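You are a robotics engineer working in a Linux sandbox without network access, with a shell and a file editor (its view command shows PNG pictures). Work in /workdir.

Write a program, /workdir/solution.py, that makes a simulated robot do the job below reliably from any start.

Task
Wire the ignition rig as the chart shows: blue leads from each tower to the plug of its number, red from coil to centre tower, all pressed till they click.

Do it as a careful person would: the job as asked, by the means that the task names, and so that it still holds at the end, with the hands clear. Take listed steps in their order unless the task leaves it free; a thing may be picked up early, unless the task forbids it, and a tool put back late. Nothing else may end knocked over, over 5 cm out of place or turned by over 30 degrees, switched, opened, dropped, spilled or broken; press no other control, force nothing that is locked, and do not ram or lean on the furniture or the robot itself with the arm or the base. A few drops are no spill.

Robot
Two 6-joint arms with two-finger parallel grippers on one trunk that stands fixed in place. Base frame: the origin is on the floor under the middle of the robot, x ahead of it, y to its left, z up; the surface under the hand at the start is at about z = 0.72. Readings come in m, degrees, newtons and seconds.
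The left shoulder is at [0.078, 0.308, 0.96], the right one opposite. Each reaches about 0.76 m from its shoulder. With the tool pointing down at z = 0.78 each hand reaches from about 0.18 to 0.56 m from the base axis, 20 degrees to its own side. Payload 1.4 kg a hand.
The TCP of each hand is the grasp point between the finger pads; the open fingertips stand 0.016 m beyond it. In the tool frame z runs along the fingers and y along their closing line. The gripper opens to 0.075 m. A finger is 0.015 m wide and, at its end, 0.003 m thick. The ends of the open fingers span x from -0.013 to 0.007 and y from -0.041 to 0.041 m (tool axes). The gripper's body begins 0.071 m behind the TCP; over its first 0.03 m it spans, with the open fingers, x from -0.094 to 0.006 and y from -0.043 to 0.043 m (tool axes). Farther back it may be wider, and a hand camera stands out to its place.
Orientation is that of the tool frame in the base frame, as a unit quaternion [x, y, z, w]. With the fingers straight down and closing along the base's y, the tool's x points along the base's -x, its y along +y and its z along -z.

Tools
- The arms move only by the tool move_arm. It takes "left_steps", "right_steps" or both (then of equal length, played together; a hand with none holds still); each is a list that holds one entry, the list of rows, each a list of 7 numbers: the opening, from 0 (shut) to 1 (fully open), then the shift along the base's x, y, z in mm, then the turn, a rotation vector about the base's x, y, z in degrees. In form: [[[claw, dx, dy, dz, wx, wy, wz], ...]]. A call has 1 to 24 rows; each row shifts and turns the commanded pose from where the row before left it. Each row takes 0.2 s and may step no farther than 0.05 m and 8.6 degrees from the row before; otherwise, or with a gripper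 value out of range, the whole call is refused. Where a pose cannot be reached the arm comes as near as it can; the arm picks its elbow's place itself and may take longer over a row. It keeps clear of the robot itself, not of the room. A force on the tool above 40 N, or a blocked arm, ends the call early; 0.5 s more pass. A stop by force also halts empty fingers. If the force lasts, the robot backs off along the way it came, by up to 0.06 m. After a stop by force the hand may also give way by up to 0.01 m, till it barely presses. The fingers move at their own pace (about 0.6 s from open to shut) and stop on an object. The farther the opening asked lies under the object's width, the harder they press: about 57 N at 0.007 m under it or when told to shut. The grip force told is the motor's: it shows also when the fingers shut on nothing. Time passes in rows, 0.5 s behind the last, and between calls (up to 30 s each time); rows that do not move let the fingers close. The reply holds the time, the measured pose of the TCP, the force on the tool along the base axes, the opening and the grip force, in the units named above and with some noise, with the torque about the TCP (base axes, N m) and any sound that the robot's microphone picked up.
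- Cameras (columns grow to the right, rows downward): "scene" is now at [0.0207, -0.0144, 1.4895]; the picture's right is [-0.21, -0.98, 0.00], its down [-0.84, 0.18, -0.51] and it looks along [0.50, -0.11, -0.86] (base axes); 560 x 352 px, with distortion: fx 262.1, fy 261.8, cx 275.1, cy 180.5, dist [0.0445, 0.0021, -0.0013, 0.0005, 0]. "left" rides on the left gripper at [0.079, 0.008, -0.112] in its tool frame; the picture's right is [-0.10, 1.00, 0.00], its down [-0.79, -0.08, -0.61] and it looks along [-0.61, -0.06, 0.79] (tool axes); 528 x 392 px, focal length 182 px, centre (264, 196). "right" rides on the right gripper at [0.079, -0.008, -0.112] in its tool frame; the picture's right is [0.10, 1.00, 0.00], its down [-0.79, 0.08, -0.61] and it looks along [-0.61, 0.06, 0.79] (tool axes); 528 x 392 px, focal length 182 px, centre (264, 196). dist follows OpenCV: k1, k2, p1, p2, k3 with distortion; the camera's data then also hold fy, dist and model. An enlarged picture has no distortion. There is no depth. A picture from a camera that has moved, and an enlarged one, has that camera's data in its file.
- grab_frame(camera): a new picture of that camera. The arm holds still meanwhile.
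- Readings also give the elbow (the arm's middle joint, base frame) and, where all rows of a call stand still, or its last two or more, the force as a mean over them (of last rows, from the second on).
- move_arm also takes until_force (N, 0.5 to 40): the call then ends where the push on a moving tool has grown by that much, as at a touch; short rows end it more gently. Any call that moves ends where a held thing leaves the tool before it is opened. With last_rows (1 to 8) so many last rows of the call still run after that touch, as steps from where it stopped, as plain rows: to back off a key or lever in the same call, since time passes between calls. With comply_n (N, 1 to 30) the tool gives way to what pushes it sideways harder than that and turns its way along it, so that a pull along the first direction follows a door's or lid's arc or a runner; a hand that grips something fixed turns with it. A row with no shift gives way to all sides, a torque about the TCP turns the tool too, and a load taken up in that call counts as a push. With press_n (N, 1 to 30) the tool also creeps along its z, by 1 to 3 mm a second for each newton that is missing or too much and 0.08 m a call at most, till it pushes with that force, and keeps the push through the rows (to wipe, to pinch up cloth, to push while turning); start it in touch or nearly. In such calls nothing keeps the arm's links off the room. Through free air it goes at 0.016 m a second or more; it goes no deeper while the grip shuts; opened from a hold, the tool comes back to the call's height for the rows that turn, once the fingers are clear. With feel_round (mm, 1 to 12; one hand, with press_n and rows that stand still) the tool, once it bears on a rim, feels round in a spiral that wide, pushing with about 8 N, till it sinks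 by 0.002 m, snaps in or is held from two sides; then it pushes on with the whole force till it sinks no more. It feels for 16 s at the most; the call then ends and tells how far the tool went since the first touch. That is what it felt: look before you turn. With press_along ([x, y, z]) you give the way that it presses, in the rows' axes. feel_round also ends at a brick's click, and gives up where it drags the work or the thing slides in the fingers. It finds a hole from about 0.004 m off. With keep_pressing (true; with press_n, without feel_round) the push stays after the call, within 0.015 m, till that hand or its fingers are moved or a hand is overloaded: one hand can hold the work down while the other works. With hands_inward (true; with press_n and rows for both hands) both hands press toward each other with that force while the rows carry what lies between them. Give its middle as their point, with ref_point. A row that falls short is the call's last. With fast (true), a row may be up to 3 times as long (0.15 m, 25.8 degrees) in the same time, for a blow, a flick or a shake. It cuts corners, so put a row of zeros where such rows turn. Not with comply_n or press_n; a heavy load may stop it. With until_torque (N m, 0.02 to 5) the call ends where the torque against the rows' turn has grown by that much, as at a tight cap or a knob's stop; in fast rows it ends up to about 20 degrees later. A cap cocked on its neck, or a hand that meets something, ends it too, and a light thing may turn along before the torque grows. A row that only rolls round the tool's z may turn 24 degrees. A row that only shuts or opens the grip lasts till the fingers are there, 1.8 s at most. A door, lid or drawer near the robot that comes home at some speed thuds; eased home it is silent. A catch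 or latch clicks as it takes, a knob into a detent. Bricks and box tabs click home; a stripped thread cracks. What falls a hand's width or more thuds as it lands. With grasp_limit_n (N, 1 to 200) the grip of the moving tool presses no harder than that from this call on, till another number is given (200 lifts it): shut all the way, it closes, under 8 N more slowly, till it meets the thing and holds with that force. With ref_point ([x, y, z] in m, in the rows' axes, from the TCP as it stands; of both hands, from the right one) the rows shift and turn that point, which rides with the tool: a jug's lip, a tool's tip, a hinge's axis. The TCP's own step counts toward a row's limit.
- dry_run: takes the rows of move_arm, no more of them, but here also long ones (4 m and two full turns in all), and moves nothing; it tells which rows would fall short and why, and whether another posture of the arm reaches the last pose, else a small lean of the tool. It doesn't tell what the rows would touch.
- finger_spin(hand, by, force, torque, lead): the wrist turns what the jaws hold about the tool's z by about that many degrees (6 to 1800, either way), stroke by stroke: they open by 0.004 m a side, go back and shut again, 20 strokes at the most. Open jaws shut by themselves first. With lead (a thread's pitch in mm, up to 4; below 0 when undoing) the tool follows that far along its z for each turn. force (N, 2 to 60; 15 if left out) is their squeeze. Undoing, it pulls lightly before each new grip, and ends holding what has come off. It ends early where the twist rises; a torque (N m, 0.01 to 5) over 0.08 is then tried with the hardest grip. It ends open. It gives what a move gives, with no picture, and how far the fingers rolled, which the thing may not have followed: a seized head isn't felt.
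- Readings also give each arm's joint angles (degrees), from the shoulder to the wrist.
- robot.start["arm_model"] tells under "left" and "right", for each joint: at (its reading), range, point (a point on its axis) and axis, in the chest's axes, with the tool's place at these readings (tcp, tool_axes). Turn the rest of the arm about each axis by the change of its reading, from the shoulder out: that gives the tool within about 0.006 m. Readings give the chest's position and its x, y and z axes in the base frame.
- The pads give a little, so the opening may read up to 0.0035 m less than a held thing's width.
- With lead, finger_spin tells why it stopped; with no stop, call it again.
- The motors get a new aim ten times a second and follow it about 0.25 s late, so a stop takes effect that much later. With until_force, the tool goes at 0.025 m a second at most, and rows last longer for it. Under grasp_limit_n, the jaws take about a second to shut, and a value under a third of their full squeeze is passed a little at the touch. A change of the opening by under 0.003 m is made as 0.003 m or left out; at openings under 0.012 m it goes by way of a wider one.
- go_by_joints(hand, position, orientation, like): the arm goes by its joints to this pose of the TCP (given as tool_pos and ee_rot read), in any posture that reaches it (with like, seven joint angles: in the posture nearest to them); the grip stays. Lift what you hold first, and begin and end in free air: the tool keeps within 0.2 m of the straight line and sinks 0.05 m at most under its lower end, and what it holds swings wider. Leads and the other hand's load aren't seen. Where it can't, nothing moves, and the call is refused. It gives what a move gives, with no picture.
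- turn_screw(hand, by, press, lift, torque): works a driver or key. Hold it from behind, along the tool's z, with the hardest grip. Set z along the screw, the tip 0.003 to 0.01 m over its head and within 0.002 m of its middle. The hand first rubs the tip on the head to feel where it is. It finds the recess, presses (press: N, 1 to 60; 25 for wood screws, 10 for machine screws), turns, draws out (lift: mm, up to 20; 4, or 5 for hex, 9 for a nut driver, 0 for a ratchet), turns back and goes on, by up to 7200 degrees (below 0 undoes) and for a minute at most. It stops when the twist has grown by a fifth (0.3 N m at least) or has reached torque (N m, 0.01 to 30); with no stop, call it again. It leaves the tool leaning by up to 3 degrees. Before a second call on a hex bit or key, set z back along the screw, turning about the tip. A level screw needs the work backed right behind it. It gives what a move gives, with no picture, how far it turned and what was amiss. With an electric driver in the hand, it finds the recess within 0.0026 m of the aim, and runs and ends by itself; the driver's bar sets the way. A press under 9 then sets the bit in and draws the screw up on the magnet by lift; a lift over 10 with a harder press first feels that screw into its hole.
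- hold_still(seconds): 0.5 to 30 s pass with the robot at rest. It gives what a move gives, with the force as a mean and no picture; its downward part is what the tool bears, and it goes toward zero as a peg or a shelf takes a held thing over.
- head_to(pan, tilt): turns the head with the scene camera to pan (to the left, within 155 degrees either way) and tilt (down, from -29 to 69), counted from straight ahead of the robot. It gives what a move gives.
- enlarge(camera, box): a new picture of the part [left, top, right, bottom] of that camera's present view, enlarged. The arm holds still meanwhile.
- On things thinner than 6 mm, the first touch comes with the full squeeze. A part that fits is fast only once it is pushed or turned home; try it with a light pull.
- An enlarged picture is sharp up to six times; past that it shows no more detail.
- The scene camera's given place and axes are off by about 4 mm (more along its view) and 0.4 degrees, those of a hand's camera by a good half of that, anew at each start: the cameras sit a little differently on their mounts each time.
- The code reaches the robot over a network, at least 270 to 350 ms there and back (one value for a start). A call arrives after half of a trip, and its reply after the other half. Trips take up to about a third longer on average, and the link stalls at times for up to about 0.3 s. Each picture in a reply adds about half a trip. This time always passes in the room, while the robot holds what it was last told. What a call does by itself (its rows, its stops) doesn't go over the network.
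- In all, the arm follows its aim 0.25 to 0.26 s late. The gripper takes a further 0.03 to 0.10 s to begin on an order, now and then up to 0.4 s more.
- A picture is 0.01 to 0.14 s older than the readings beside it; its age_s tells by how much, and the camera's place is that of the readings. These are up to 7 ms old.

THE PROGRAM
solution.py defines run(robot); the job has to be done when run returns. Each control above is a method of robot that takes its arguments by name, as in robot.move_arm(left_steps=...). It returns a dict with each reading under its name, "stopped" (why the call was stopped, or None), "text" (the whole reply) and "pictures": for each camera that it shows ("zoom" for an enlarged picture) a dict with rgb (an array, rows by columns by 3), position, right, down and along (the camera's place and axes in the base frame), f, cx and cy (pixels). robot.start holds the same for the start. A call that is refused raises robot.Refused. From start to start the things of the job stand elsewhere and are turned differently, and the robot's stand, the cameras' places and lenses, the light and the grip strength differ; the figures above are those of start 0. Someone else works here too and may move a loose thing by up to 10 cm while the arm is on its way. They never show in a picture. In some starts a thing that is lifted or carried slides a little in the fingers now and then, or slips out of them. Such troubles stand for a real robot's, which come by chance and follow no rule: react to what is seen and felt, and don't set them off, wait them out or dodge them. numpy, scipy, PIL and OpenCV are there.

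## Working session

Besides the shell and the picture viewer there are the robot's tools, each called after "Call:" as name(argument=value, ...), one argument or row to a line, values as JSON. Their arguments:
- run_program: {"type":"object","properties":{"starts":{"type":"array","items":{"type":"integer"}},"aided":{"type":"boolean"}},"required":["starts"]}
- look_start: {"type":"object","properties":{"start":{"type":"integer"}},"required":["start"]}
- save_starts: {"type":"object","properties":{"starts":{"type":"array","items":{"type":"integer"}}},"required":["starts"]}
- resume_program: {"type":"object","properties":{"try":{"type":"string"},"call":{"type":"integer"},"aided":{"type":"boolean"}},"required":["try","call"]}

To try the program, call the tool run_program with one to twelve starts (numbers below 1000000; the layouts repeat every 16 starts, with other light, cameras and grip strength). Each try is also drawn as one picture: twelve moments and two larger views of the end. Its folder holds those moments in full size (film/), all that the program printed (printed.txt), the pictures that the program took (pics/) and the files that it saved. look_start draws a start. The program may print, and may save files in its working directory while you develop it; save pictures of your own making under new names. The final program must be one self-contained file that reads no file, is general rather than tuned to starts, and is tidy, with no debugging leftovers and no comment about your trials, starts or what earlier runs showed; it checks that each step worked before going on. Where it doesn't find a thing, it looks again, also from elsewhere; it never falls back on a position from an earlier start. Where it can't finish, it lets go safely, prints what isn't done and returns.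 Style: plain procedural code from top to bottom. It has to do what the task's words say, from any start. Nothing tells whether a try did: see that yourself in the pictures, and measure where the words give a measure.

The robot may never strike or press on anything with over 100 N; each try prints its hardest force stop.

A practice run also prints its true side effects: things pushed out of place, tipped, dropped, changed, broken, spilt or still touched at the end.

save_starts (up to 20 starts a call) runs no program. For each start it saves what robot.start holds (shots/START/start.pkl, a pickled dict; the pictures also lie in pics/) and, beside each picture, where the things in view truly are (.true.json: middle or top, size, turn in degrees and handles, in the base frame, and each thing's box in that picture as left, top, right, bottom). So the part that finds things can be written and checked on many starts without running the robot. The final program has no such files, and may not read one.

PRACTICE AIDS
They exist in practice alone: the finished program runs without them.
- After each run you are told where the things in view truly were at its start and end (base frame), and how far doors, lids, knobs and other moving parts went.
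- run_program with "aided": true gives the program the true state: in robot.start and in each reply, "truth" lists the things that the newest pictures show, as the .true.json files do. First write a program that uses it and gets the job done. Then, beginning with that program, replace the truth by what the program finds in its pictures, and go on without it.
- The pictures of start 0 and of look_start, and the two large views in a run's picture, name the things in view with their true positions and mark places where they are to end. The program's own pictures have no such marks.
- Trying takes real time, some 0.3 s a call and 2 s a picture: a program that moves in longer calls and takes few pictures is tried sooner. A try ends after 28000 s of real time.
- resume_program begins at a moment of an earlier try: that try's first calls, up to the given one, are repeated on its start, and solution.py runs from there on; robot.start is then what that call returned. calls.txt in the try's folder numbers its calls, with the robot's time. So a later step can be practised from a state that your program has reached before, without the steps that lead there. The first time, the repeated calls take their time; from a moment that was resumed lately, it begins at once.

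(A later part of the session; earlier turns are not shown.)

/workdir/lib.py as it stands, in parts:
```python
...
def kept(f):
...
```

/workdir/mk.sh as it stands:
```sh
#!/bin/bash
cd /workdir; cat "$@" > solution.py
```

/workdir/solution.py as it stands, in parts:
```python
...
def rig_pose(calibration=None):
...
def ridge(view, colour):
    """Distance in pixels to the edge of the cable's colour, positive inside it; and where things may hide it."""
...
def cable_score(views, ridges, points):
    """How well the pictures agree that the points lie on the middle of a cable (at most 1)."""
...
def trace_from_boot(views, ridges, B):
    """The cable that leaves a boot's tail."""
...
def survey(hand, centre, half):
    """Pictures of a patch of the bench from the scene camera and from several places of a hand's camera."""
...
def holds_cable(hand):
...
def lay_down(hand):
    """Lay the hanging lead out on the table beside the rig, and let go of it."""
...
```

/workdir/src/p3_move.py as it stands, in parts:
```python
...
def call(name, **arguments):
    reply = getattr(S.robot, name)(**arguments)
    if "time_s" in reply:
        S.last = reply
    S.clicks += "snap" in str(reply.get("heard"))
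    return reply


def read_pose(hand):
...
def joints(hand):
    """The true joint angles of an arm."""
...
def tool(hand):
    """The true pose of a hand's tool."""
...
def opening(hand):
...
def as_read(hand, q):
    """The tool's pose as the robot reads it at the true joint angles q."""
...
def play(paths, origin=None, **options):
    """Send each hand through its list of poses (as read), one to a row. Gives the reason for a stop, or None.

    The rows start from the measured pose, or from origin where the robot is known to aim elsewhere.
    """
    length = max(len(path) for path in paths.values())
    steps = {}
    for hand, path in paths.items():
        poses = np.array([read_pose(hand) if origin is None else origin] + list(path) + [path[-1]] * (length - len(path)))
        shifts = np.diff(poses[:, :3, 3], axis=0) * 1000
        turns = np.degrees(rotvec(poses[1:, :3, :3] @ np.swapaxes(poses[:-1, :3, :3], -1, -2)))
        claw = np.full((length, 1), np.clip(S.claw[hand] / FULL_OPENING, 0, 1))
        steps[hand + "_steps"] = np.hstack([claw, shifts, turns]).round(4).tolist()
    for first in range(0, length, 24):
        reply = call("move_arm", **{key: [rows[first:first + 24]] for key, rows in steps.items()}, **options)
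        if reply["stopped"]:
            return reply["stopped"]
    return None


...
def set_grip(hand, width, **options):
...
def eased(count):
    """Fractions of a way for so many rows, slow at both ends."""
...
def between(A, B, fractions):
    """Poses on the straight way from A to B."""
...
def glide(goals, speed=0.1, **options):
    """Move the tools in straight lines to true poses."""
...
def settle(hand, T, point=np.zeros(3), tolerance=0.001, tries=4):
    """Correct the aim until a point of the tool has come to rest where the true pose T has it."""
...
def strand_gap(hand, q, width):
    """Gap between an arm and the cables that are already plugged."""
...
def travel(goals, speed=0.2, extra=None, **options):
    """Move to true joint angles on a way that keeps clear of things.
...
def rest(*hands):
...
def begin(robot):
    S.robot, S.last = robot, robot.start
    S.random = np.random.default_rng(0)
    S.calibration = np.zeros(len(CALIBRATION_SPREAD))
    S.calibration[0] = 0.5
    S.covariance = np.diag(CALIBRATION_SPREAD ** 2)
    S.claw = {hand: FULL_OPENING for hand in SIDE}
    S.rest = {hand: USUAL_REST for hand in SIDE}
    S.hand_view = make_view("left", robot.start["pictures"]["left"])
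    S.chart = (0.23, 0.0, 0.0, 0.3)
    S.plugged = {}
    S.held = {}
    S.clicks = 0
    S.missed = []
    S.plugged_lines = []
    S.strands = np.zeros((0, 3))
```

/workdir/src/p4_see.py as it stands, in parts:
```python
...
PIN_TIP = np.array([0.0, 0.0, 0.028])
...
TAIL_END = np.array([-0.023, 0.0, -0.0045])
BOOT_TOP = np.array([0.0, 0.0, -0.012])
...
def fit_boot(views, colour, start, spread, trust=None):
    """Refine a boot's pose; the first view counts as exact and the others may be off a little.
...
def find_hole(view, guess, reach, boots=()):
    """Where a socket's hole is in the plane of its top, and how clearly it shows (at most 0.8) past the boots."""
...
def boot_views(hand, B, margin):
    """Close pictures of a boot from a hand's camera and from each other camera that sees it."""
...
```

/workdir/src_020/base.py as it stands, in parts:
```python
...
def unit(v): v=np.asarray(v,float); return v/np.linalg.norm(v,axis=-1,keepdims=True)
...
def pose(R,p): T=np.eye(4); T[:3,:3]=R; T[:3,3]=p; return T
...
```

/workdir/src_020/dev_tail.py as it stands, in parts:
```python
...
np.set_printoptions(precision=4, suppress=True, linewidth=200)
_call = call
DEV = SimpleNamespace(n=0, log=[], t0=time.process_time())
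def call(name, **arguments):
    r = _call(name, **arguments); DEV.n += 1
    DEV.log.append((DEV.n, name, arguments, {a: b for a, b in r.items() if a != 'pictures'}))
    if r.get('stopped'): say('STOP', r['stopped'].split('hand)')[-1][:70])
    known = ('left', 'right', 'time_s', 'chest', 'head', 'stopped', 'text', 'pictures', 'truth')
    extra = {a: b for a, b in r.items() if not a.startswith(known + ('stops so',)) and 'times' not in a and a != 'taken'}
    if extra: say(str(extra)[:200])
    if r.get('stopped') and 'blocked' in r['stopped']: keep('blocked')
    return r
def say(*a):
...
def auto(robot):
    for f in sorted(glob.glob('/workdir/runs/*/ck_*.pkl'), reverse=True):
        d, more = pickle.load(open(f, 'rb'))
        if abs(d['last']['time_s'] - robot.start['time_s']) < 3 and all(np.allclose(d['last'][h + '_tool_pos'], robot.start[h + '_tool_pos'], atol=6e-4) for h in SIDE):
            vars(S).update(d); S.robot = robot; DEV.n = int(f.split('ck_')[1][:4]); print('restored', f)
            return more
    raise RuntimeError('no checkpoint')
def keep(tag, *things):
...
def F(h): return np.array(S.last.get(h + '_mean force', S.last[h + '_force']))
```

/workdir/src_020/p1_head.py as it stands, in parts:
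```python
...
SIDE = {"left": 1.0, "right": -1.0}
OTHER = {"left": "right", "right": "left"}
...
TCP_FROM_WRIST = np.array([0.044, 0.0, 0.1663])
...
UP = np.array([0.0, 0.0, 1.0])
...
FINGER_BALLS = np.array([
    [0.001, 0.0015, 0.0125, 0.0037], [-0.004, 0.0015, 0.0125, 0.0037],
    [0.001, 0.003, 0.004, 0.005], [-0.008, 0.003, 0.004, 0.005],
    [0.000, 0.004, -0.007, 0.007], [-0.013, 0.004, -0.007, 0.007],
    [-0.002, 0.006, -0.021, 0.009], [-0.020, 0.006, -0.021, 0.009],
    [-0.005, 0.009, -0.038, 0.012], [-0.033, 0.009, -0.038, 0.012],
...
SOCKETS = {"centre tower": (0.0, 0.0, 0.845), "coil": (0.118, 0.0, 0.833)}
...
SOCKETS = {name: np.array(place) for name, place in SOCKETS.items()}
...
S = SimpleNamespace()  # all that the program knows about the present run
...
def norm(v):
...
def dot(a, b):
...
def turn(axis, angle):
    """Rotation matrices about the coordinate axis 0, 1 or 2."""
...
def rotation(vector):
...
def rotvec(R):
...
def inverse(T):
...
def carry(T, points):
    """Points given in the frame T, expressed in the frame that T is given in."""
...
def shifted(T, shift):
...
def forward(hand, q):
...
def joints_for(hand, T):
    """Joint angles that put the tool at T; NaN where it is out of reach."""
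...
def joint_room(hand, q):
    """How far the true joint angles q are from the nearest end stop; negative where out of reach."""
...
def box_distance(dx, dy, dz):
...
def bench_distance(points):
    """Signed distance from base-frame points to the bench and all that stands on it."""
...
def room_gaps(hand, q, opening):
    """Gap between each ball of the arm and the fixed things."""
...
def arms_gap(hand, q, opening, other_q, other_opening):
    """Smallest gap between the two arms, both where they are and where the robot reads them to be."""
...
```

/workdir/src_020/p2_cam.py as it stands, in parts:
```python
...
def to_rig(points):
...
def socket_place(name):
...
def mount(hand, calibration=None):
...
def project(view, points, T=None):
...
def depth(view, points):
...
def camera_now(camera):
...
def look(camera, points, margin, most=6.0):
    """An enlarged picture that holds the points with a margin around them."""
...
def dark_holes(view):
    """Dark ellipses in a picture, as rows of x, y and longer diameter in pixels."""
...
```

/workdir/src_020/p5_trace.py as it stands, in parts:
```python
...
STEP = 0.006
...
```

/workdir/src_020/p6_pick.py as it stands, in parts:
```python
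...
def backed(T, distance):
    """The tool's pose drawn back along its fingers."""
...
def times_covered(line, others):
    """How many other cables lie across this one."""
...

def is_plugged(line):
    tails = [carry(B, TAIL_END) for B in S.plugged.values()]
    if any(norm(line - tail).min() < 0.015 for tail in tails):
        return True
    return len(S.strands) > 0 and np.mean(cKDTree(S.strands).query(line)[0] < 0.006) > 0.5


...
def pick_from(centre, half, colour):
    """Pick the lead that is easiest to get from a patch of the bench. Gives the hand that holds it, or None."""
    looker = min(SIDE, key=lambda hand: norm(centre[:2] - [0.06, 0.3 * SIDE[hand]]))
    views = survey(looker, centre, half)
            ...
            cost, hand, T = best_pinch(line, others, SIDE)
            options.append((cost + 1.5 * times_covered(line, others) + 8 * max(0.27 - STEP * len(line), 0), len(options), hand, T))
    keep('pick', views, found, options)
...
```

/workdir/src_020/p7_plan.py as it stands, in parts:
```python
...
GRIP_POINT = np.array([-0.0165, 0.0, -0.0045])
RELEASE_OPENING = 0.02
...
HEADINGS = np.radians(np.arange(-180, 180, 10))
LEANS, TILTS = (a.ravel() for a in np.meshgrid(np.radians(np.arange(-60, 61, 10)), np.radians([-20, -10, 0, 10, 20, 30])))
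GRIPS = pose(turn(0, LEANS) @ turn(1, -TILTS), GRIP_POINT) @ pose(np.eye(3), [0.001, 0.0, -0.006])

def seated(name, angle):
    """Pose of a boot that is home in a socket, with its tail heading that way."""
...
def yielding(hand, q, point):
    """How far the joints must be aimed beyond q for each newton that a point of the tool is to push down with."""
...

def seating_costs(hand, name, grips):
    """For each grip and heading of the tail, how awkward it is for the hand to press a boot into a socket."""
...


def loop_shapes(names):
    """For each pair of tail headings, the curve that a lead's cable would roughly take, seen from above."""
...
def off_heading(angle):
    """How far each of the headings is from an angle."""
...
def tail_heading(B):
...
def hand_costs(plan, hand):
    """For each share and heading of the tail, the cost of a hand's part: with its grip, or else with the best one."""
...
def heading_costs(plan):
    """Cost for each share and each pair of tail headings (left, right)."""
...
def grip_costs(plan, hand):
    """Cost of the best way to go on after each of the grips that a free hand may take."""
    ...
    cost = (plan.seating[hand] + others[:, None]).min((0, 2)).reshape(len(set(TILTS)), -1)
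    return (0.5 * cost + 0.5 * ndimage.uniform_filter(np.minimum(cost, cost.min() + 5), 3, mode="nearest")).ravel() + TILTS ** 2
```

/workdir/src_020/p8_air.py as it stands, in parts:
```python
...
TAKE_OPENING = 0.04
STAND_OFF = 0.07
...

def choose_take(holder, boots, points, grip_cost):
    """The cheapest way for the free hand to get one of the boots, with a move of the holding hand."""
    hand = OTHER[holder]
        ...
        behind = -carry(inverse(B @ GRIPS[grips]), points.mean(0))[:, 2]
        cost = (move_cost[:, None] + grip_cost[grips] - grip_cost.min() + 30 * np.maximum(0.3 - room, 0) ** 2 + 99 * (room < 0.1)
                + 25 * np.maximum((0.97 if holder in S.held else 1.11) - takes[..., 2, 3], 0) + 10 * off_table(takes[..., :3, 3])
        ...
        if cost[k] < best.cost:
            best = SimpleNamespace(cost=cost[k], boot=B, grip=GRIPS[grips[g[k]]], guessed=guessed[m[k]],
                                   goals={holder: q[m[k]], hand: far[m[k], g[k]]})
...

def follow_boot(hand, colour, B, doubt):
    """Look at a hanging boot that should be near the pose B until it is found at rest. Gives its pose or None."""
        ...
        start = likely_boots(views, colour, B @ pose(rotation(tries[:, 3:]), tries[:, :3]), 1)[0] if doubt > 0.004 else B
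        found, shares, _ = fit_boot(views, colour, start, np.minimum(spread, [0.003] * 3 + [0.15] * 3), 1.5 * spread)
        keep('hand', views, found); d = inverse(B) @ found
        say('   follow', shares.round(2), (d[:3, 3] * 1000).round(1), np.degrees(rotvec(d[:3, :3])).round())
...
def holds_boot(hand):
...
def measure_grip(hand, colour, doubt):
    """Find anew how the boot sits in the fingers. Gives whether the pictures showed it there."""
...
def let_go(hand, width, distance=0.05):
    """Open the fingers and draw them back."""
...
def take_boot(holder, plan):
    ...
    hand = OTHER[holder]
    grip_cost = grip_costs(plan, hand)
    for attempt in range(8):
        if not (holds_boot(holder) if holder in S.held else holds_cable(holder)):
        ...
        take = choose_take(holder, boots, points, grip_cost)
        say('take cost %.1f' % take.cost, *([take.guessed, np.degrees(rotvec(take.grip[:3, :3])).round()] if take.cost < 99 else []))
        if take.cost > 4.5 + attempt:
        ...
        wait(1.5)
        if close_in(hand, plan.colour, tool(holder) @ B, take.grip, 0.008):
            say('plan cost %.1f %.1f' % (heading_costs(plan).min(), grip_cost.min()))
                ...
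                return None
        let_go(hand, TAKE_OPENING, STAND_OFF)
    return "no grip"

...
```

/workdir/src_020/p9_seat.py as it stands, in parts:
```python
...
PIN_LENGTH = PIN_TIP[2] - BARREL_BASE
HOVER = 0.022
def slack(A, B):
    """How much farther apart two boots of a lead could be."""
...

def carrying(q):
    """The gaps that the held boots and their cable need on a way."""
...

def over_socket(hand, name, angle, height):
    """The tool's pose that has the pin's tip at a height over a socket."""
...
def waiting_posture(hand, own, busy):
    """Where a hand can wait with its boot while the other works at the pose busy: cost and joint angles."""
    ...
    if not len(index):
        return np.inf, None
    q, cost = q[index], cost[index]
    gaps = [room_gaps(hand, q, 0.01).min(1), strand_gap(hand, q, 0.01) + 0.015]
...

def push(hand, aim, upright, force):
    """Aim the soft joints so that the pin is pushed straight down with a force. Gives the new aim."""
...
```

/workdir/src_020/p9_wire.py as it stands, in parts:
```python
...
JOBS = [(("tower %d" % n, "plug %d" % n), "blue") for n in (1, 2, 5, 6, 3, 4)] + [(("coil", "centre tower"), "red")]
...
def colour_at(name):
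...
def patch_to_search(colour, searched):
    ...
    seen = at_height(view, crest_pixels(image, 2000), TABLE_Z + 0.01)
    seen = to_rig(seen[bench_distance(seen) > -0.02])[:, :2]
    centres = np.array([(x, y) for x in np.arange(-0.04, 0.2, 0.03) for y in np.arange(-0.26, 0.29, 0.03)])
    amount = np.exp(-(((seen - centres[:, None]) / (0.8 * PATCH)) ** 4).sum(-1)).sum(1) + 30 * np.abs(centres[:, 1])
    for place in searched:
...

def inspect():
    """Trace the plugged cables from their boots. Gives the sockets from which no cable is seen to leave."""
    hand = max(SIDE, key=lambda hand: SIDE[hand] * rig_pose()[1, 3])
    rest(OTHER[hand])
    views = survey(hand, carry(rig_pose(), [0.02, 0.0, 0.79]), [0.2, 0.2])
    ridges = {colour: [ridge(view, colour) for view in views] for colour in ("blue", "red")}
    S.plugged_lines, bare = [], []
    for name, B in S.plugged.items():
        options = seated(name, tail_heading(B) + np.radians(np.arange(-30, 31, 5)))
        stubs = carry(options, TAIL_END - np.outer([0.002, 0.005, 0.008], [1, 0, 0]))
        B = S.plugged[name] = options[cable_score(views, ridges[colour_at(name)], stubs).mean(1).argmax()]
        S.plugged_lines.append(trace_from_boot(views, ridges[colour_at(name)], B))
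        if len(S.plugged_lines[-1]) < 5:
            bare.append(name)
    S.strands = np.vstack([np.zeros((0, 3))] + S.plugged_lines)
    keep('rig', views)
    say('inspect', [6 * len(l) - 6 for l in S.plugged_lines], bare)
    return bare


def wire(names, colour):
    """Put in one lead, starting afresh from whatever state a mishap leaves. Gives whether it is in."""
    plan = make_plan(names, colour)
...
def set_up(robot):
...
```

```bash
cd /workdir && python3 - <<'E'
def sub(f,a,b):
    s=open(f).read(); assert s.count(a)==1,(f,a,s.count(a)); open(f,'w').write(s.replace(a,b))
s=open('src/p7_plan.py').read()
a=s.index('def seating_costs'); b=s.index('def loop_shapes')
s=s[:a]+'''def pressing_costs(hand, T, point, width):
    """How awkward it is for a hand to press down with a point of its tool at the poses T."""
    q, point = joints_for(hand, T), np.broadcast_to(point, T.shape[:-2] + (3,))
    room = np.minimum(joint_room(hand, q), joint_room(hand, joints_for(hand, shifted(T, 0.04 * UP))))
    room = np.minimum(np.minimum(room, joint_room(hand, q + 25 * yielding(hand, q, point)) + 0.05), np.nan_to_num(q[..., 2]) - 0.38)
    good, cost = room > 0.06, np.full(room.shape, 99.0)
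    if good.any():
        gaps = room_gaps(hand, q[good], width)
        body, fingers = gaps[:, 2 * len(FINGER_BALLS):].min(1), gaps[:, :2 * len(FINGER_BALLS)].min(1)
        strut = unit(point[good] + TCP_FROM_WRIST + [0, 0, 0.04])
        cost[good] = (12 * np.maximum(0.3 - room[good], 0) ** 2 + 2.5 * (1 + dot(T[good][:, 2, :3], strut))
                      + 100 * np.maximum(0.025 - body, 0) + 250 * np.maximum(0.004 - fingers, 0)
                      + 99 * ((body < 0.006) | (fingers < -0.002))
                      + 25 * np.maximum(0.008 - strand_gap(hand, q[good], width), 0))
    return cost


def seating_costs(hand, name, grips):
    """For each grip and heading of the tail, how awkward it is for the hand to put a boot into a socket."""
    boots = seated(name, HEADINGS)
    tail_gap = bench_distance(carry(boots, TAIL_END - np.outer([0, 0.012, 0.025], [1, 0, 0]))).min(1)
    slant = np.arccos(unit(PIN_TIP - (grips @ mount(hand))[:, :3, 3])[:, 2:])  # seen from straight above, the boot hides its pin
    return (pressing_costs(hand, boots @ grips[:, None], carry(inverse(grips), PIN_TIP)[:, None], RELEASE_OPENING)
            + 100 * np.maximum(0.014 - tail_gap, 0) + 99 * (tail_gap < 0.006)
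            + 80 * np.maximum(0.6 - slant, 0) ** 2 + 15 * np.maximum(slant - 0.95, 0) ** 2)


'''+s[b:]
s=s.replace('''GRIPS = pose(turn(0, LEANS) @ turn(1, -TILTS), GRIP_POINT) @ pose(np.eye(3), [0.001, 0.0, -0.006])''',
'''GRIPS = (pose(turn(0, LEANS) @ turn(1, -TILTS), GRIP_POINT - np.outer(np.abs(TILTS), [0.003, 0, 0]))
         @ pose(np.eye(3), [0.001, 0.0, -0.006]))''')
s=s.replace('.ravel() + TILTS ** 2','.ravel() + 2 * (TILTS - 0.2) ** 2')
open('src/p7_plan.py','w').write(s)

s=open('src/p9_seat.py').read()
a=s.index('def carrying'); b=s.index('def over_socket')
s=s[:a]+'''def carrying(plan):
    """The gaps that the held boots and their cable need on a way."""
    def gaps(q):
        boots = [forward(hand, q[hand]) @ held for hand, held in S.held.items()]
        both = boots + [S.plugged[name] for name in plan.names if name in S.plugged]
        return [bench_distance(carry(B, PIN_TIP)) - 0.025 for B in boots] + [slack(*both)]
    return gaps


'''+s[b:]
a=s.index('def push(')
s=s[:a]+'''def push(hand, point, aim, upright, force):
    """Aim the soft joints so that a point of the tool pushes straight down with a force. Gives the new aim."""
    q = joints_for(hand, pose(upright, carry(read_pose(hand), point) - upright @ point))
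    goal = forward(hand, q + force * yielding(hand, q, point))
    if np.isnan(goal).any():
        return aim
    rows = 2 + int(norm(rotvec(goal[:3, :3] @ aim[:3, :3].T)) / 0.05)
    stopped = play({hand: list(between(aim, goal, np.arange(1, rows + 1) / rows)) + [goal] * 2}, aim)
    return read_pose(hand) if stopped else goal


def push_to_click(hand, point, aim, upright, forces):
    """Push harder step by step, and ease off at the click. Gives whether it came."""
    clicks, start = S.clicks, carry(read_pose(hand), point)
    for force in forces:
        aim = push(hand, point, aim, upright, force)
        gone = carry(read_pose(hand), point) - start
        say('   push', force, (gone * 1000).round(1), F(hand).round())
        if S.clicks > clicks or S.last["stopped"] or norm(gone[:2]) > 0.006 + 0.0004 * force:
            break
    push(hand, point, aim, upright, 0)
    return S.clicks > clicks


def pull_out(hand):
    """Draw the held boot straight out of its socket. Gives whether it came."""
    aim, tip, force = read_pose(hand), carry(S.held[hand], PIN_TIP), 4
    upright, heights = aim[:3, :3], [carry(aim, tip)[2]]
    while len(heights) < 17 and heights[-1] < heights[0] + PIN_LENGTH + 0.004 and holds_boot(hand):
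        aim = push(hand, tip, aim, upright, -force)
        heights.append(carry(read_pose(hand), tip)[2])
        say('   pull', force, round(1000 * (heights[-1] - heights[0]), 1), F(hand).round(), opening(hand))
        force = min(force + 4, 36) if heights[-1] < heights[-2] + 0.003 else max(force - 4, 6)
    push(hand, tip, aim, upright, 0)
    return holds_boot(hand) and heights[-1] > heights[0] + PIN_LENGTH


def inch(hand, point, shift, upright):
    """Aim a point of the tool farther by a small shift, and turn the tool part of the way back to upright."""
    now = read_pose(hand)
    R = rotation(0.4 * rotvec(upright @ now[:3, :3].T)) @ now[:3, :3]
    goal = pose(R, carry(now, point) + shift - R @ point)
    return play({hand: between(now, goal, eased(1 + int(norm(shift) / 0.005)))})


def sight_pin(hand, colour, hole, reach, hidden=False):
    """Find the held pin's tip and a socket's hole in one picture of the hand's camera. Gives the hole or None."""
    B = tool(hand) @ S.held[hand]
    view = look(hand, np.vstack([hole, carry(B, np.array([PIN_TIP, TAIL_END, BOOT_TOP]))]), 0.017)
    if not hidden:
        found, shares, _ = fit_boot([view], colour, B, np.array([0.0008] * 3 + [0.03] * 3), np.array([0.001] * 3 + [0.04] * 3))
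        way = unit(carry(B, PIN_TIP) - view.T[:3, 3])
        shift = (carry(found, PIN_TIP) - carry(B, PIN_TIP)) * (shares[0] > 0.35)
        B = shifted(B, shift - dot(shift, way) * way)
        S.held[hand] = inverse(tool(hand)) @ B
    hole, score = find_hole(view, hole, reach, [B])
    keep('pin', view, B, hole)
    say('   pin', ((carry(B, PIN_TIP) - hole) * 1000).round(1), round(score, 2), *([] if hidden else [shares.round(2), (shift * 1000).round(1)]))
    return hole if score > 0.28 else None


def steer_in(hand, name, colour, upright):
    """Lead the pin into a socket along the camera's line of sight, on which the range does not matter.

    Gives the aim that the arm is left with, or None if the pin is not in the hole.
    """
    point, hole, seen = None, socket_place(name), 0
    for step in range(14):
        found = sight_pin(hand, colour, hole, 0.006 if seen else 0.012)
        hole, seen = (hole, seen) if found is None else (found, seen + 1)
        point = carry(S.held[hand], PIN_TIP)
        offset = carry(tool(hand), point) - hole
        way = camera_now(hand)[:3, 3] - carry(tool(hand), point)
        way = way / way[2]
        miss = norm(offset - offset[2] * way)
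        if step - seen > 3 or not holds_boot(hand):
            return None
        if found is not None and offset[2] < 0.0036 and miss < 0.0007 + 0.00006 * step:
            break
        height = max(offset[2] - 0.004, 0.002) if miss < 0.003 or offset[2] > 0.009 else max(offset[2], 0.004)
        if inch(hand, point, height * UP + min(height, 0.008) * (way - UP) - offset, upright):
            return None
    else:
        return None
    start = read_pose(hand)
    entered = shifted(start, -offset - 0.0035 * way)
    aim = shifted(entered, -0.005 * UP)
    if play({hand: list(between(start, entered, np.arange(1, 5) / 4)) + list(between(entered, aim, [0.5, 1.0]))}, start):
        return None
    found = sight_pin(hand, colour, hole, 0.005, hidden=True)
    offset = carry(tool(hand), point) - (hole if found is None else found)
    if found is not None:
        offset = offset - way * dot(offset[:2], way[:2]) / dot(way[:2], way[:2])
    say('   in', (offset * 1000).round(1), F(hand).round())
    return aim if offset[2] < -0.004 and norm(offset[:2]) < (0.005 if found is None else 0.0025) else None


def press_home(hand, name, colour, B):
    """Press a boot that stands in its socket home with the shut fingertips. Gives whether it clicked."""
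    leans, tilts = (a.ravel() for a in np.meshgrid(np.radians([-30, -15, 0, 15, 30]), np.radians([12, 20, 30])))
    R = seated(name, HEADINGS)[:, None, :3, :3] @ turn(0, leans) @ turn(1, -tilts)
    corners = np.broadcast_to(np.c_[0 * leans + 0.004, 0.0025 * np.sign(leans), 0 * leans + 0.016], R.shape[:-1])
    T = pose(R, carry(B, BOOT_TOP) - dot(R, corners[..., None, :]))
    q = np.nan_to_num(joints_for(hand, T))
    gap = arms_gap(hand, q, 0.0, joints(OTHER[hand]), opening(OTHER[hand]))
    cost = pressing_costs(hand, T, corners, 0.0) + 5 * leans ** 2 + 0.5 * norm(q - joints(hand)) + 80 * np.maximum(0.035 - gap, 0)
    T, corner = T.reshape(-1, 4, 4)[cost.argmin()], corners.reshape(-1, 3)[cost.argmin()]
    upright, S.claw[hand] = as_read(hand, joints_for(hand, T))[:3, :3], 0.0
    say('press', name, round(cost.min(), 1))
    if cost.min() > 50 or not travel({hand: joints_for(hand, shifted(T, 0.035 * UP))}, 0.1):
        return False
    glide({hand: shifted(T, 0.015 * UP)}, 0.05)
    for step in range(8):
        views = boot_views(hand, B, 0.016)
        spread = np.array([0.002 if step else 0.004] * 2 + [0.002, 0.06, 0.06, 0.15])
        B, shares, _ = fit_boot(views, colour, B, spread, spread)
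        offset = carry(tool(hand), corner) - carry(B, BOOT_TOP)
        keep('hand', views, B); say('   top', shares.round(2), (offset * 1000).round(1))
        if offset[2] < 0.006 and norm(offset[:2]) < 0.0015:
            break
        inch(hand, corner, max(offset[2] - 0.005, 0.004) * UP - offset, upright)
    start, clicked = read_pose(hand), False
    aim = shifted(start, -offset - 0.004 * UP)
    if shares.max() > 0.25 and not play({hand: between(start, aim, eased(4))}, start):
        clicked = push_to_click(hand, corner, aim, upright, (6, 11, 16, 20, 24, 28, 32, 35))
    glide({hand: shifted(T, 0.035 * UP)}, 0.06)
    return clicked


def insert(hand, name, angle, colour):
    """Put the held boot's pin into a socket and press till it clicks. Gives whether it did."""
    for _ in range(3):
        T = over_socket(hand, name, angle, HOVER)
        if glide({hand: T}, 0.05) or not holds_boot(hand):
            return False
        upright = as_read(hand, joints_for(hand, T))[:3, :3]
        aim = steer_in(hand, name, colour, upright)
        if aim is not None:
            break
        glide({hand: shifted(tool(hand), 0.02 * UP)}, 0.05)
        measure_grip(hand, colour, 0.002)
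    else:
        return False
    tip = carry(S.held[hand], PIN_TIP)
    clicked = push_to_click(hand, tip, aim, upright, (6, 10, 14, 18, 22))
    standing = np.clip(PIN_LENGTH + (carry(tool(hand), tip) - socket_place(name))[2], 0.003, 0.01)
    say('   eased', clicked, ((carry(tool(hand), tip) - socket_place(name)) * 1000).round(1), F(hand).round())
    let_go(hand, RELEASE_OPENING, 0.04)
    return clicked or any(press_home(hand, name, colour, shifted(seated(name, angle), standing * UP)) for _ in range(3))


def seat_boot(plan):
    """Press in one of the held boots; the other hand, if it holds one too, waits nearby."""
    cost = heading_costs(plan)
    best = np.unravel_index(cost.argmin(), cost.shape)
    share, angles = plan.shares[best[0]], dict(zip(SIDE, HEADINGS[list(best[1:])]))
    if cost.min() > 25:
        worse = max(S.held, key=lambda hand: hand_costs(plan, hand)[best[0]].min())
        say('give up', worse)
        plan.failed[share[worse]] *= 0.3
        let_go(worse, TAKE_OPENING)
        return
    hover = {hand: over_socket(hand, share[hand], angles[hand], HOVER) for hand in S.held}
    hand, goals = next(iter(S.held)), {}
    if len(S.held) == 2:
        waits = {hand: waiting_posture(hand, hover[hand], hover[OTHER[hand]]) for hand in SIDE}
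        hand = max(SIDE, key=lambda hand: waits[hand][0])
        goals[OTHER[hand]] = waits[OTHER[hand]][1]
        say('waits', {h: round(w[0], 1) for h, w in waits.items()})
    name = share[hand]
    goals[hand] = joints_for(hand, shifted(hover[hand], 0.015 * UP))
    say('seat', hand, name, {h: np.degrees(t).round() for h, t in angles.items()}, 'cost %.1f' % cost.min(), np.degrees(rotvec(S.held[hand][:3, :3].T)).round())
    if travel(goals, 0.12, carrying(plan)) and holds_boot(hand) and measure_grip(hand, plan.colour, 0.002):
        cost = heading_costs(plan)
        if cost[best] > cost.min() + 2:
            return
        if insert(hand, name, angles[hand], plan.colour):
            S.plugged[name] = seated(name, angles[hand])
            rest(hand)
            return
    say('seat failed')
    plan.failed[name] += 3 + 5 * (off_heading(angles[hand]) < 0.4)
    if hand not in S.held:
        rest(hand)


def unplug(name, colour):
    """Take a seated boot by its tail and draw it out again."""
    B = S.plugged.pop(name)
    k = off_heading(tail_heading(B)).argmin()
    costs = {hand: seating_costs(hand, name, GRIPS)[:, k] + S.random.uniform(0, 0.7, len(GRIPS)) for hand in SIDE}
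    hand = min(SIDE, key=lambda hand: costs[hand].min())
    grip = GRIPS[costs[hand].argmin()]
    rest(OTHER[hand])
    S.claw[hand] = RELEASE_OPENING
    if travel({hand: joints_for(hand, backed(B @ grip, 0.04))}):
        for distance in (0.025, 0.012, 0.0):
            spread = np.array([0.003, 0.003, 0.002, 0.02, 0.02, 0.15])
            B, shares, _ = fit_boot(boot_views(hand, B, 0.018), colour, B, spread, spread)
            say('   seated', shares.round(2))
            glide({hand: backed(B @ grip, distance)}, 0.04)
            settle(hand, backed(B @ grip, distance), tolerance=0.0015)
        set_grip(hand, 0.0)
        S.held[hand] = inverse(tool(hand)) @ B
        if holds_boot(hand) and pull_out(hand):
            measure_grip(hand, colour, 0.003)
            return
        let_go(hand, RELEASE_OPENING)
    S.plugged[name] = seated(name, tail_heading(B))
'''
s=s.replace("    point, hole, seen = None, socket_place(name), 0\n","    hole, seen = socket_place(name), 0\n")
s=s.replace("        return np.inf, None\n","        return np.inf, np.full(6, np.nan)\n")
open('src/p9_seat.py','w').write(s)
E
grep -n "aim_error\|way_gap" src/p*.py
```

```text
(no output)
```

```bash
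cd /workdir && python3 - <<'E'
def sub(f,a,b):
    s=open(f).read(); assert s.count(a)==1,(f,a,s.count(a)); open(f,'w').write(s.replace(a,b))
sub('src/p7_plan.py','np.outer(np.abs(TILTS), [0.003, 0, 0])','np.outer(0.003 * np.abs(TILTS) + 0.0015 * np.abs(LEANS), [1, 0, 0])')
f='src/p8_air.py'
sub(f,'''def choose_take(holder''','''def snag_costs(takes, points):
    """For each pose of the tool, how much of a lead lies where the fingers pass as they come in and shut."""
    x, y, z = np.moveaxis(carry(inverse(takes), points), -1, 0)
    within = np.minimum(0.021 - z, np.minimum(0.011 - x, x + 0.012 + 0.65 * (0.016 - z)))
    snags = np.clip(within / 0.006, 0, 1) * np.clip((np.abs(y) - 0.005) / 0.008, 0, 1) * (np.abs(y) < TAKE_OPENING / 2 + 0.015)
    return 4 * snags.max(1)


def choose_take(holder''')
sub(f,'''        cost = (move_cost[:, None] + grip_cost[grips] - grip_cost.min() + 30''','''        cost = (move_cost[:, None] + snag_costs(B @ GRIPS[grips], points) + grip_cost[grips] - grip_cost.min()
                + 30''')
sub(f,'''grip=GRIPS[grips[g[k]]], guessed''','''index=grips[g[k]], guessed''')
sub(f,'''np.degrees(rotvec(take.grip[:3, :3])).round()]''','''np.degrees([LEANS[take.index], TILTS[take.index]]).round()]''')
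sub(f,'''tool(holder) @ B, take.grip, 0.008)''','''tool(holder) @ B, GRIPS[take.index], 0.008)''')
sub(f,'''    grip_cost = grip_costs(plan, hand)
''','''    grip_cost, missed = grip_costs(plan, hand), 0.0
''')
sub(f,'''choose_take(holder, boots, points, grip_cost)
        say''','''choose_take(holder, boots, points, grip_cost + missed)
        say''')
sub(f,'''        let_go(hand, TAKE_OPENING, STAND_OFF)
    return "no grip"''','''        missed = missed + 1.2 * np.exp(-((LEANS - LEANS[take.index]) / 0.35) ** 2)
        let_go(hand, TAKE_OPENING, STAND_OFF)
    return "no grip"''')
sub(f,'''        found, shares, _ = fit_boot(views, colour, start, np.minimum(spread, [0.003] * 3 + [0.15] * 3), 1.5 * spread)
''','''        found, shares = refit_boot(views, colour, start, np.minimum(spread, [0.003] * 3 + [0.15] * 3), 1.5 * spread)
''')
sub(f,'''def follow_boot(''','''def refit_boot(views, colour, start, spread, trust):
    """Fit a boot from a start and, if little of its outline is found, from starts rolled about its pin and its tail."""
    found, shares, _ = fit_boot(views, colour, start, spread, trust)
    if shares[0] < 0.7:
        for twist in ([0, 0, 0.6], [0, 0, -0.6], [0.35, 0, 0], [-0.35, 0, 0]):
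            other, other_shares, _ = fit_boot(views, colour, found @ pose(rotation(twist), np.zeros(3)), spread, trust)
            if other_shares.sum() > shares.sum() + 0.08:
                found, shares = other, other_shares
    return found, shares


def follow_boot(''')
f='src/p3_move.py'
sub(f,'''        steps[hand + "_steps"] = np.hstack([claw, shifts, turns]).round(4).tolist()
    for first in range(0, length, 24):
        reply = call("move_arm", **{key: [rows[first:first + 24]] for key, rows in steps.items()}, **options)''','''        steps[hand + "_steps"] = np.hstack([claw, shifts, turns])
    parts = 1 + np.max([np.maximum(norm(rows[:, 1:4]) / 45, norm(rows[:, 4:]) / 8) for rows in steps.values()], 0).astype(int)
    for key, rows in steps.items():
        steps[key] = np.repeat(np.c_[rows[:, 0], rows[:, 1:] / parts[:, None]], parts, 0).round(4).tolist()
    for first in range(0, parts.sum(), 24):
        reply = call("move_arm", **{key: [rows[first:first + 24]] for key, rows in steps.items()}, **options)''')
sub(f,'''    S.clicks += "snap" in str(reply.get("heard"))
''','''    S.clicks += "snap" in str(reply.get("heard"))
    S.pops += "pop" in str(reply.get("heard"))
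''')
sub(f,'    S.clicks = 0\n','    S.clicks = S.pops = 0\n')
sub('src/p6_pick.py','''            options.append((cost + 1.5 * times_covered(line, others) + 8 * max(0.27 - STEP * len(line), 0), len(options), hand, T))''',
'''            cost += 1.5 * times_covered(line, others) + 8 * max(0.27 - STEP * len(line), 0) - 2.5 * on_rig(line).max()
            options.append((cost, len(options), hand, T))''')
sub('src/p6_pick.py','''def is_plugged(line):''','''def on_rig(points):
    """From 0 to 1, how likely it is that plugged cables will come to lie over the points."""
    x, y, _ = np.moveaxis(to_rig(points), -1, 0)
    return np.clip(1 - box_distance(np.abs(x - 0.02) - 0.14, np.abs(y) - 0.14, -1.0) / 0.04, 0, 1)


def is_plugged(line):''')
f='src/p9_wire.py'
sub(f,'''    seen = to_rig(seen[bench_distance(seen) > -0.02])[:, :2]
''','''    seen = seen[bench_distance(seen) > -0.04]
    weight, seen = 1 + 3 * on_rig(seen) * (len(S.plugged) < 6), to_rig(seen)[:, :2]
''')
sub(f,'''.sum(-1)).sum(1) + 30''','''.sum(-1)) @ weight + 30''')
E
cat > t37.py <<'E'
from lib import *
for f in sorted(glob.glob('runs/020_*/keep*rig.pkl')):
    V,=kept(f); print(f,list(S.plugged))
    for n in SOCKETS:
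        sc=[find_hole(v,socket_place(n),0.004)[1] for v in V]
        dh=[]
        for v in V:
            H=dark_holes(v); d=norm(H[:,:2]-project(v,socket_place(n)))*depth(v,socket_place(n))/v.f
            dh.append(round(1000*H[d.argmin(),2]*depth(v,socket_place(n))/v.f) if d.min()<0.004 else 0)
        if n in S.plugged or max(sc)<0.5: print('  ',n,n in S.plugged,np.round(sc,2),dh)
E
python3 t37.py
```

```text
runs/020_start0/keep_0412_rig.pkl ['tower 1', 'plug 1']
   tower 1 True [0.18 0.21 0.16 0.17 0.13] [0, 0, 0, 0, 0]
   plug 1 True [0.24 0.28 0.2  0.23 0.23] [0, 0, 0, 0, 0]
runs/020_start1/keep_0247_rig.pkl ['tower 4', 'plug 4']
   tower 4 True [0.19 0.14 0.16 0.18 0.15] [0, 0, 0, 0, 0]
   plug 4 True [0.21 0.2  0.23 0.2  0.  ] [0, 0, 0, 0, 0]
runs/020_start3/keep_0485_rig.pkl ['coil', 'centre tower']
   centre tower True [0.2  0.2  0.14 0.11 0.22] [0, 0, 0, 0, 0]
   coil True [0.16 0.18 0.16 0.11 0.19] [0, 0, 0, 0, 0]
   tower 1 False [0.45 0.47 0.49 0.49 0.42] [0, 7, 0, 0, 8]
runs/020_start4/keep_0309_rig.pkl ['tower 5']
   tower 5 True [0.13 0.2  0.21 0.18 0.19] [0, 0, 0, 0, 0]
runs/020_start6/keep_0314_rig.pkl ['tower 5', 'plug 5']
   tower 5 True [0.16 0.18 0.18 0.18 0.15] [0, 0, 0, 0, 0]
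   plug 5 True [0.19 0.14 0.   0.2  0.17] [0, 0, 0, 0, 0]
runs/020_start8/keep_0543_rig.pkl ['tower 4', 'plug 4']
   tower 4 True [0.15 0.22 0.17 0.16 0.15] [0, 0, 0, 0, 0]
   plug 4 True [0.18 0.16 0.08 0.21 0.2 ] [0, 0, 0, 0, 0]
```

```bash
cd /workdir && python3 - <<'E'
def sub(f,a,b):
    s=open(f).read(); assert s.count(a)==1,(f,a,s.count(a)); open(f,'w').write(s.replace(a,b))
f='src/p9_wire.py'
s=open(f).read()
a=s.index('def inspect'); b=s.index('def wire')
s=s[:a]+'''def inspect():
    """Look the rig over: strike off the sockets that are seen to be empty, and trace the plugged cables."""
    hand = max(SIDE, key=lambda hand: SIDE[hand] * rig_pose()[1, 3])
    rest(OTHER[hand])
    views = survey(hand, carry(rig_pose(), [0.02, 0.0, 0.79]), [0.2, 0.2])
    ridges = {colour: [ridge(view, colour) for view in views] for colour in ("blue", "red")}
    S.plugged_lines = []
    for name, B in list(S.plugged.items()):
        if max(find_hole(view, socket_place(name), 0.004)[1] for view in views) > 0.38:
            say('EMPTY', name)
            del S.plugged[name]
            continue
        options = seated(name, tail_heading(B) + np.radians(np.arange(-45, 46, 5)))
        stubs = carry(options, TAIL_END - np.outer([0.002, 0.005, 0.008], [1, 0, 0]))
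        B = S.plugged[name] = options[cable_score(views, ridges[colour_at(name)], stubs).mean(1).argmax()]
        S.plugged_lines.append(trace_from_boot(views, ridges[colour_at(name)], B))
    S.strands = np.vstack([np.zeros((0, 3))] + S.plugged_lines)
    keep('rig', views)
    say('inspect', [6 * len(l) - 6 for l in S.plugged_lines])


'''+s[b:]
s+='''

def open_jobs():
    return [(names, colour) for names, colour in JOBS if not all(name in S.plugged for name in names)]


def free_hands():
    """Put down whatever the hands hold."""
    holders = list(S.held) or [hand for hand in SIDE if holds_cable(hand)]
    for hand in holders[1:]:
        let_go(hand, TAKE_OPENING)
    for hand in holders[:1]:
        if len(S.plugged) % 2:
            let_go(hand, TAKE_OPENING)
        else:
            lay_down(hand)


def wire_all():
    for _ in range(3):
        for names, colour in open_jobs():
            say('JOB', names)
            if not wire(names, colour):
                say('JOB FAILED')
                free_hands()
            inspect()


def run(robot):
    try:
        if set_up(robot):
            wire_all()
        else:
            print("The rig could not be found and measured.")
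    except robot.Refused as refusal:
        print("The robot refused a call:", refusal)
        free_hands()
    rest(*SIDE)
    for names, colour in open_jobs():
        print("Not done: the %s lead from %s to %s." % (colour, *names))
'''
open(f,'w').write(s)
s=open('src/dev_tail.py').read()
s=s.replace("vars(S).update(d); S.robot = robot; DEV.n = int(f.split","S.pops = 0; vars(S).update(d); S.robot = robot; DEV.n = int(f.split")
s=s.replace("    r = _call(name, **arguments); DEV.n += 1\n","    if S.last['time_s'] > LIMIT: say('TIME'); raise Enough()\n    r = _call(name, **arguments); DEV.n += 1\n")
s=s.replace("_call = call\n","_call = call\nLIMIT = 1e9\nclass Enough(Exception): pass\n")
s=s.replace("    DEV.log.append((DEV.n, name, arguments, {a: b for a, b in r.items() if a != 'pictures'}))\n","")
s+='''_run = run
def run(robot):
    try:
        if robot.start['time_s'] > 1:
            more = auto(robot)
            if ONE: wire(more['names'], colour_at(more['names'][0]))
            else: wire_all()
            rest(*SIDE)
        else: _run(robot)
    except Enough: pass
    print('plugged', len(S.plugged), 'time', int(S.last['time_s']), 'calls', DEV.n)
ONE = False
'''
open('src/dev_tail.py','w').write(s)
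E
echo 'ONE = True; LIMIT = 760' > src/e14.py; ./mk.sh src/p[1-9]_*.py src/dev_tail.py src/e14.py; python3 -c "import solution"; python3 -m pyflakes solution.py 2>/dev/null | head
```

```text
(no output)
```

Call:
resume_program(
  try="020_start8",
  call=183,
)

```text
start 8: the program ran to its end; ended at 672 s after 222 calls; force stops 5, the hardest at 40 N; side effects: blue lead is still touched; picture: runs/022_start8/film.png
truly, at the start (base frame, m): blue ignition lead middle [0.477, 0.15, 0.736]; black boot middle [0.399, 0.115, 0.728], turned 168.0 degrees; black boot middle [0.557, 0.152, 0.728], turned 57.0 degrees; blue ignition lead middle [0.573, 0.189, 0.736]; black boot middle [0.413, 0.162, 0.728], turned 11.0 degrees; black boot middle [0.686, 0.164, 0.728], turned -145.0 degrees; blue ignition lead middle [0.535, 0.196, 0.738]; black boot middle [0.396, 0.157, 0.736], turned 4.0 degrees; black boot middle [0.663, 0.24, 0.73], turned 116.0 degrees; blue ignition lead middle [0.541, -0.295, 0.75]; black boot middle [0.454, -0.351, 0.728], turned -16.0 degrees; black boot middle [0.556, -0.273, 0.727], turned 12.0 degrees; blue ignition lead middle [0.554, -0.308, 0.736]; black boot middle [0.439, -0.302, 0.731], turned 114.0 degrees; black boot middle [0.695, -0.321, 0.735], turned 38.0 degrees; blue ignition lead middle [0.495, -0.38, 0.723]
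truly, at the end (base frame, m): blue ignition lead middle [0.425, 0.142, 0.755]; black boot middle [0.375, 0.204, 0.728], turned 100.0 degrees; black boot middle [0.445, 0.068, 0.765], turned 87.0 degrees; blue ignition lead middle [0.483, -0.002, 0.842]; black boot middle [0.431, -0.12, 0.829], turned -53.0 degrees; black boot middle [0.496, 0.033, 0.793], turned 144.0 degrees; blue ignition lead middle [0.525, 0.203, 0.732]; black boot middle [0.385, 0.164, 0.731], turned 2.0 degrees; black boot middle [0.66, 0.241, 0.731], turned 121.0 degrees; blue ignition lead middle [0.541, -0.295, 0.75]; black boot middle [0.454, -0.351, 0.728], turned -16.0 degrees; black boot middle [0.556, -0.273, 0.727], turned 12.0 degrees; blue ignition lead middle [0.554, -0.308, 0.736]; black boot middle [0.439, -0.302, 0.731], turned 114.0 degrees; black boot middle [0.695, -0.321, 0.735], turned 38.0 degrees; blue ignition lead middle [0.495, -0.38, 0.723]
restored /workdir/runs/020_start8/ck_0183.pkl
plugged 2 time 671 calls 405
```

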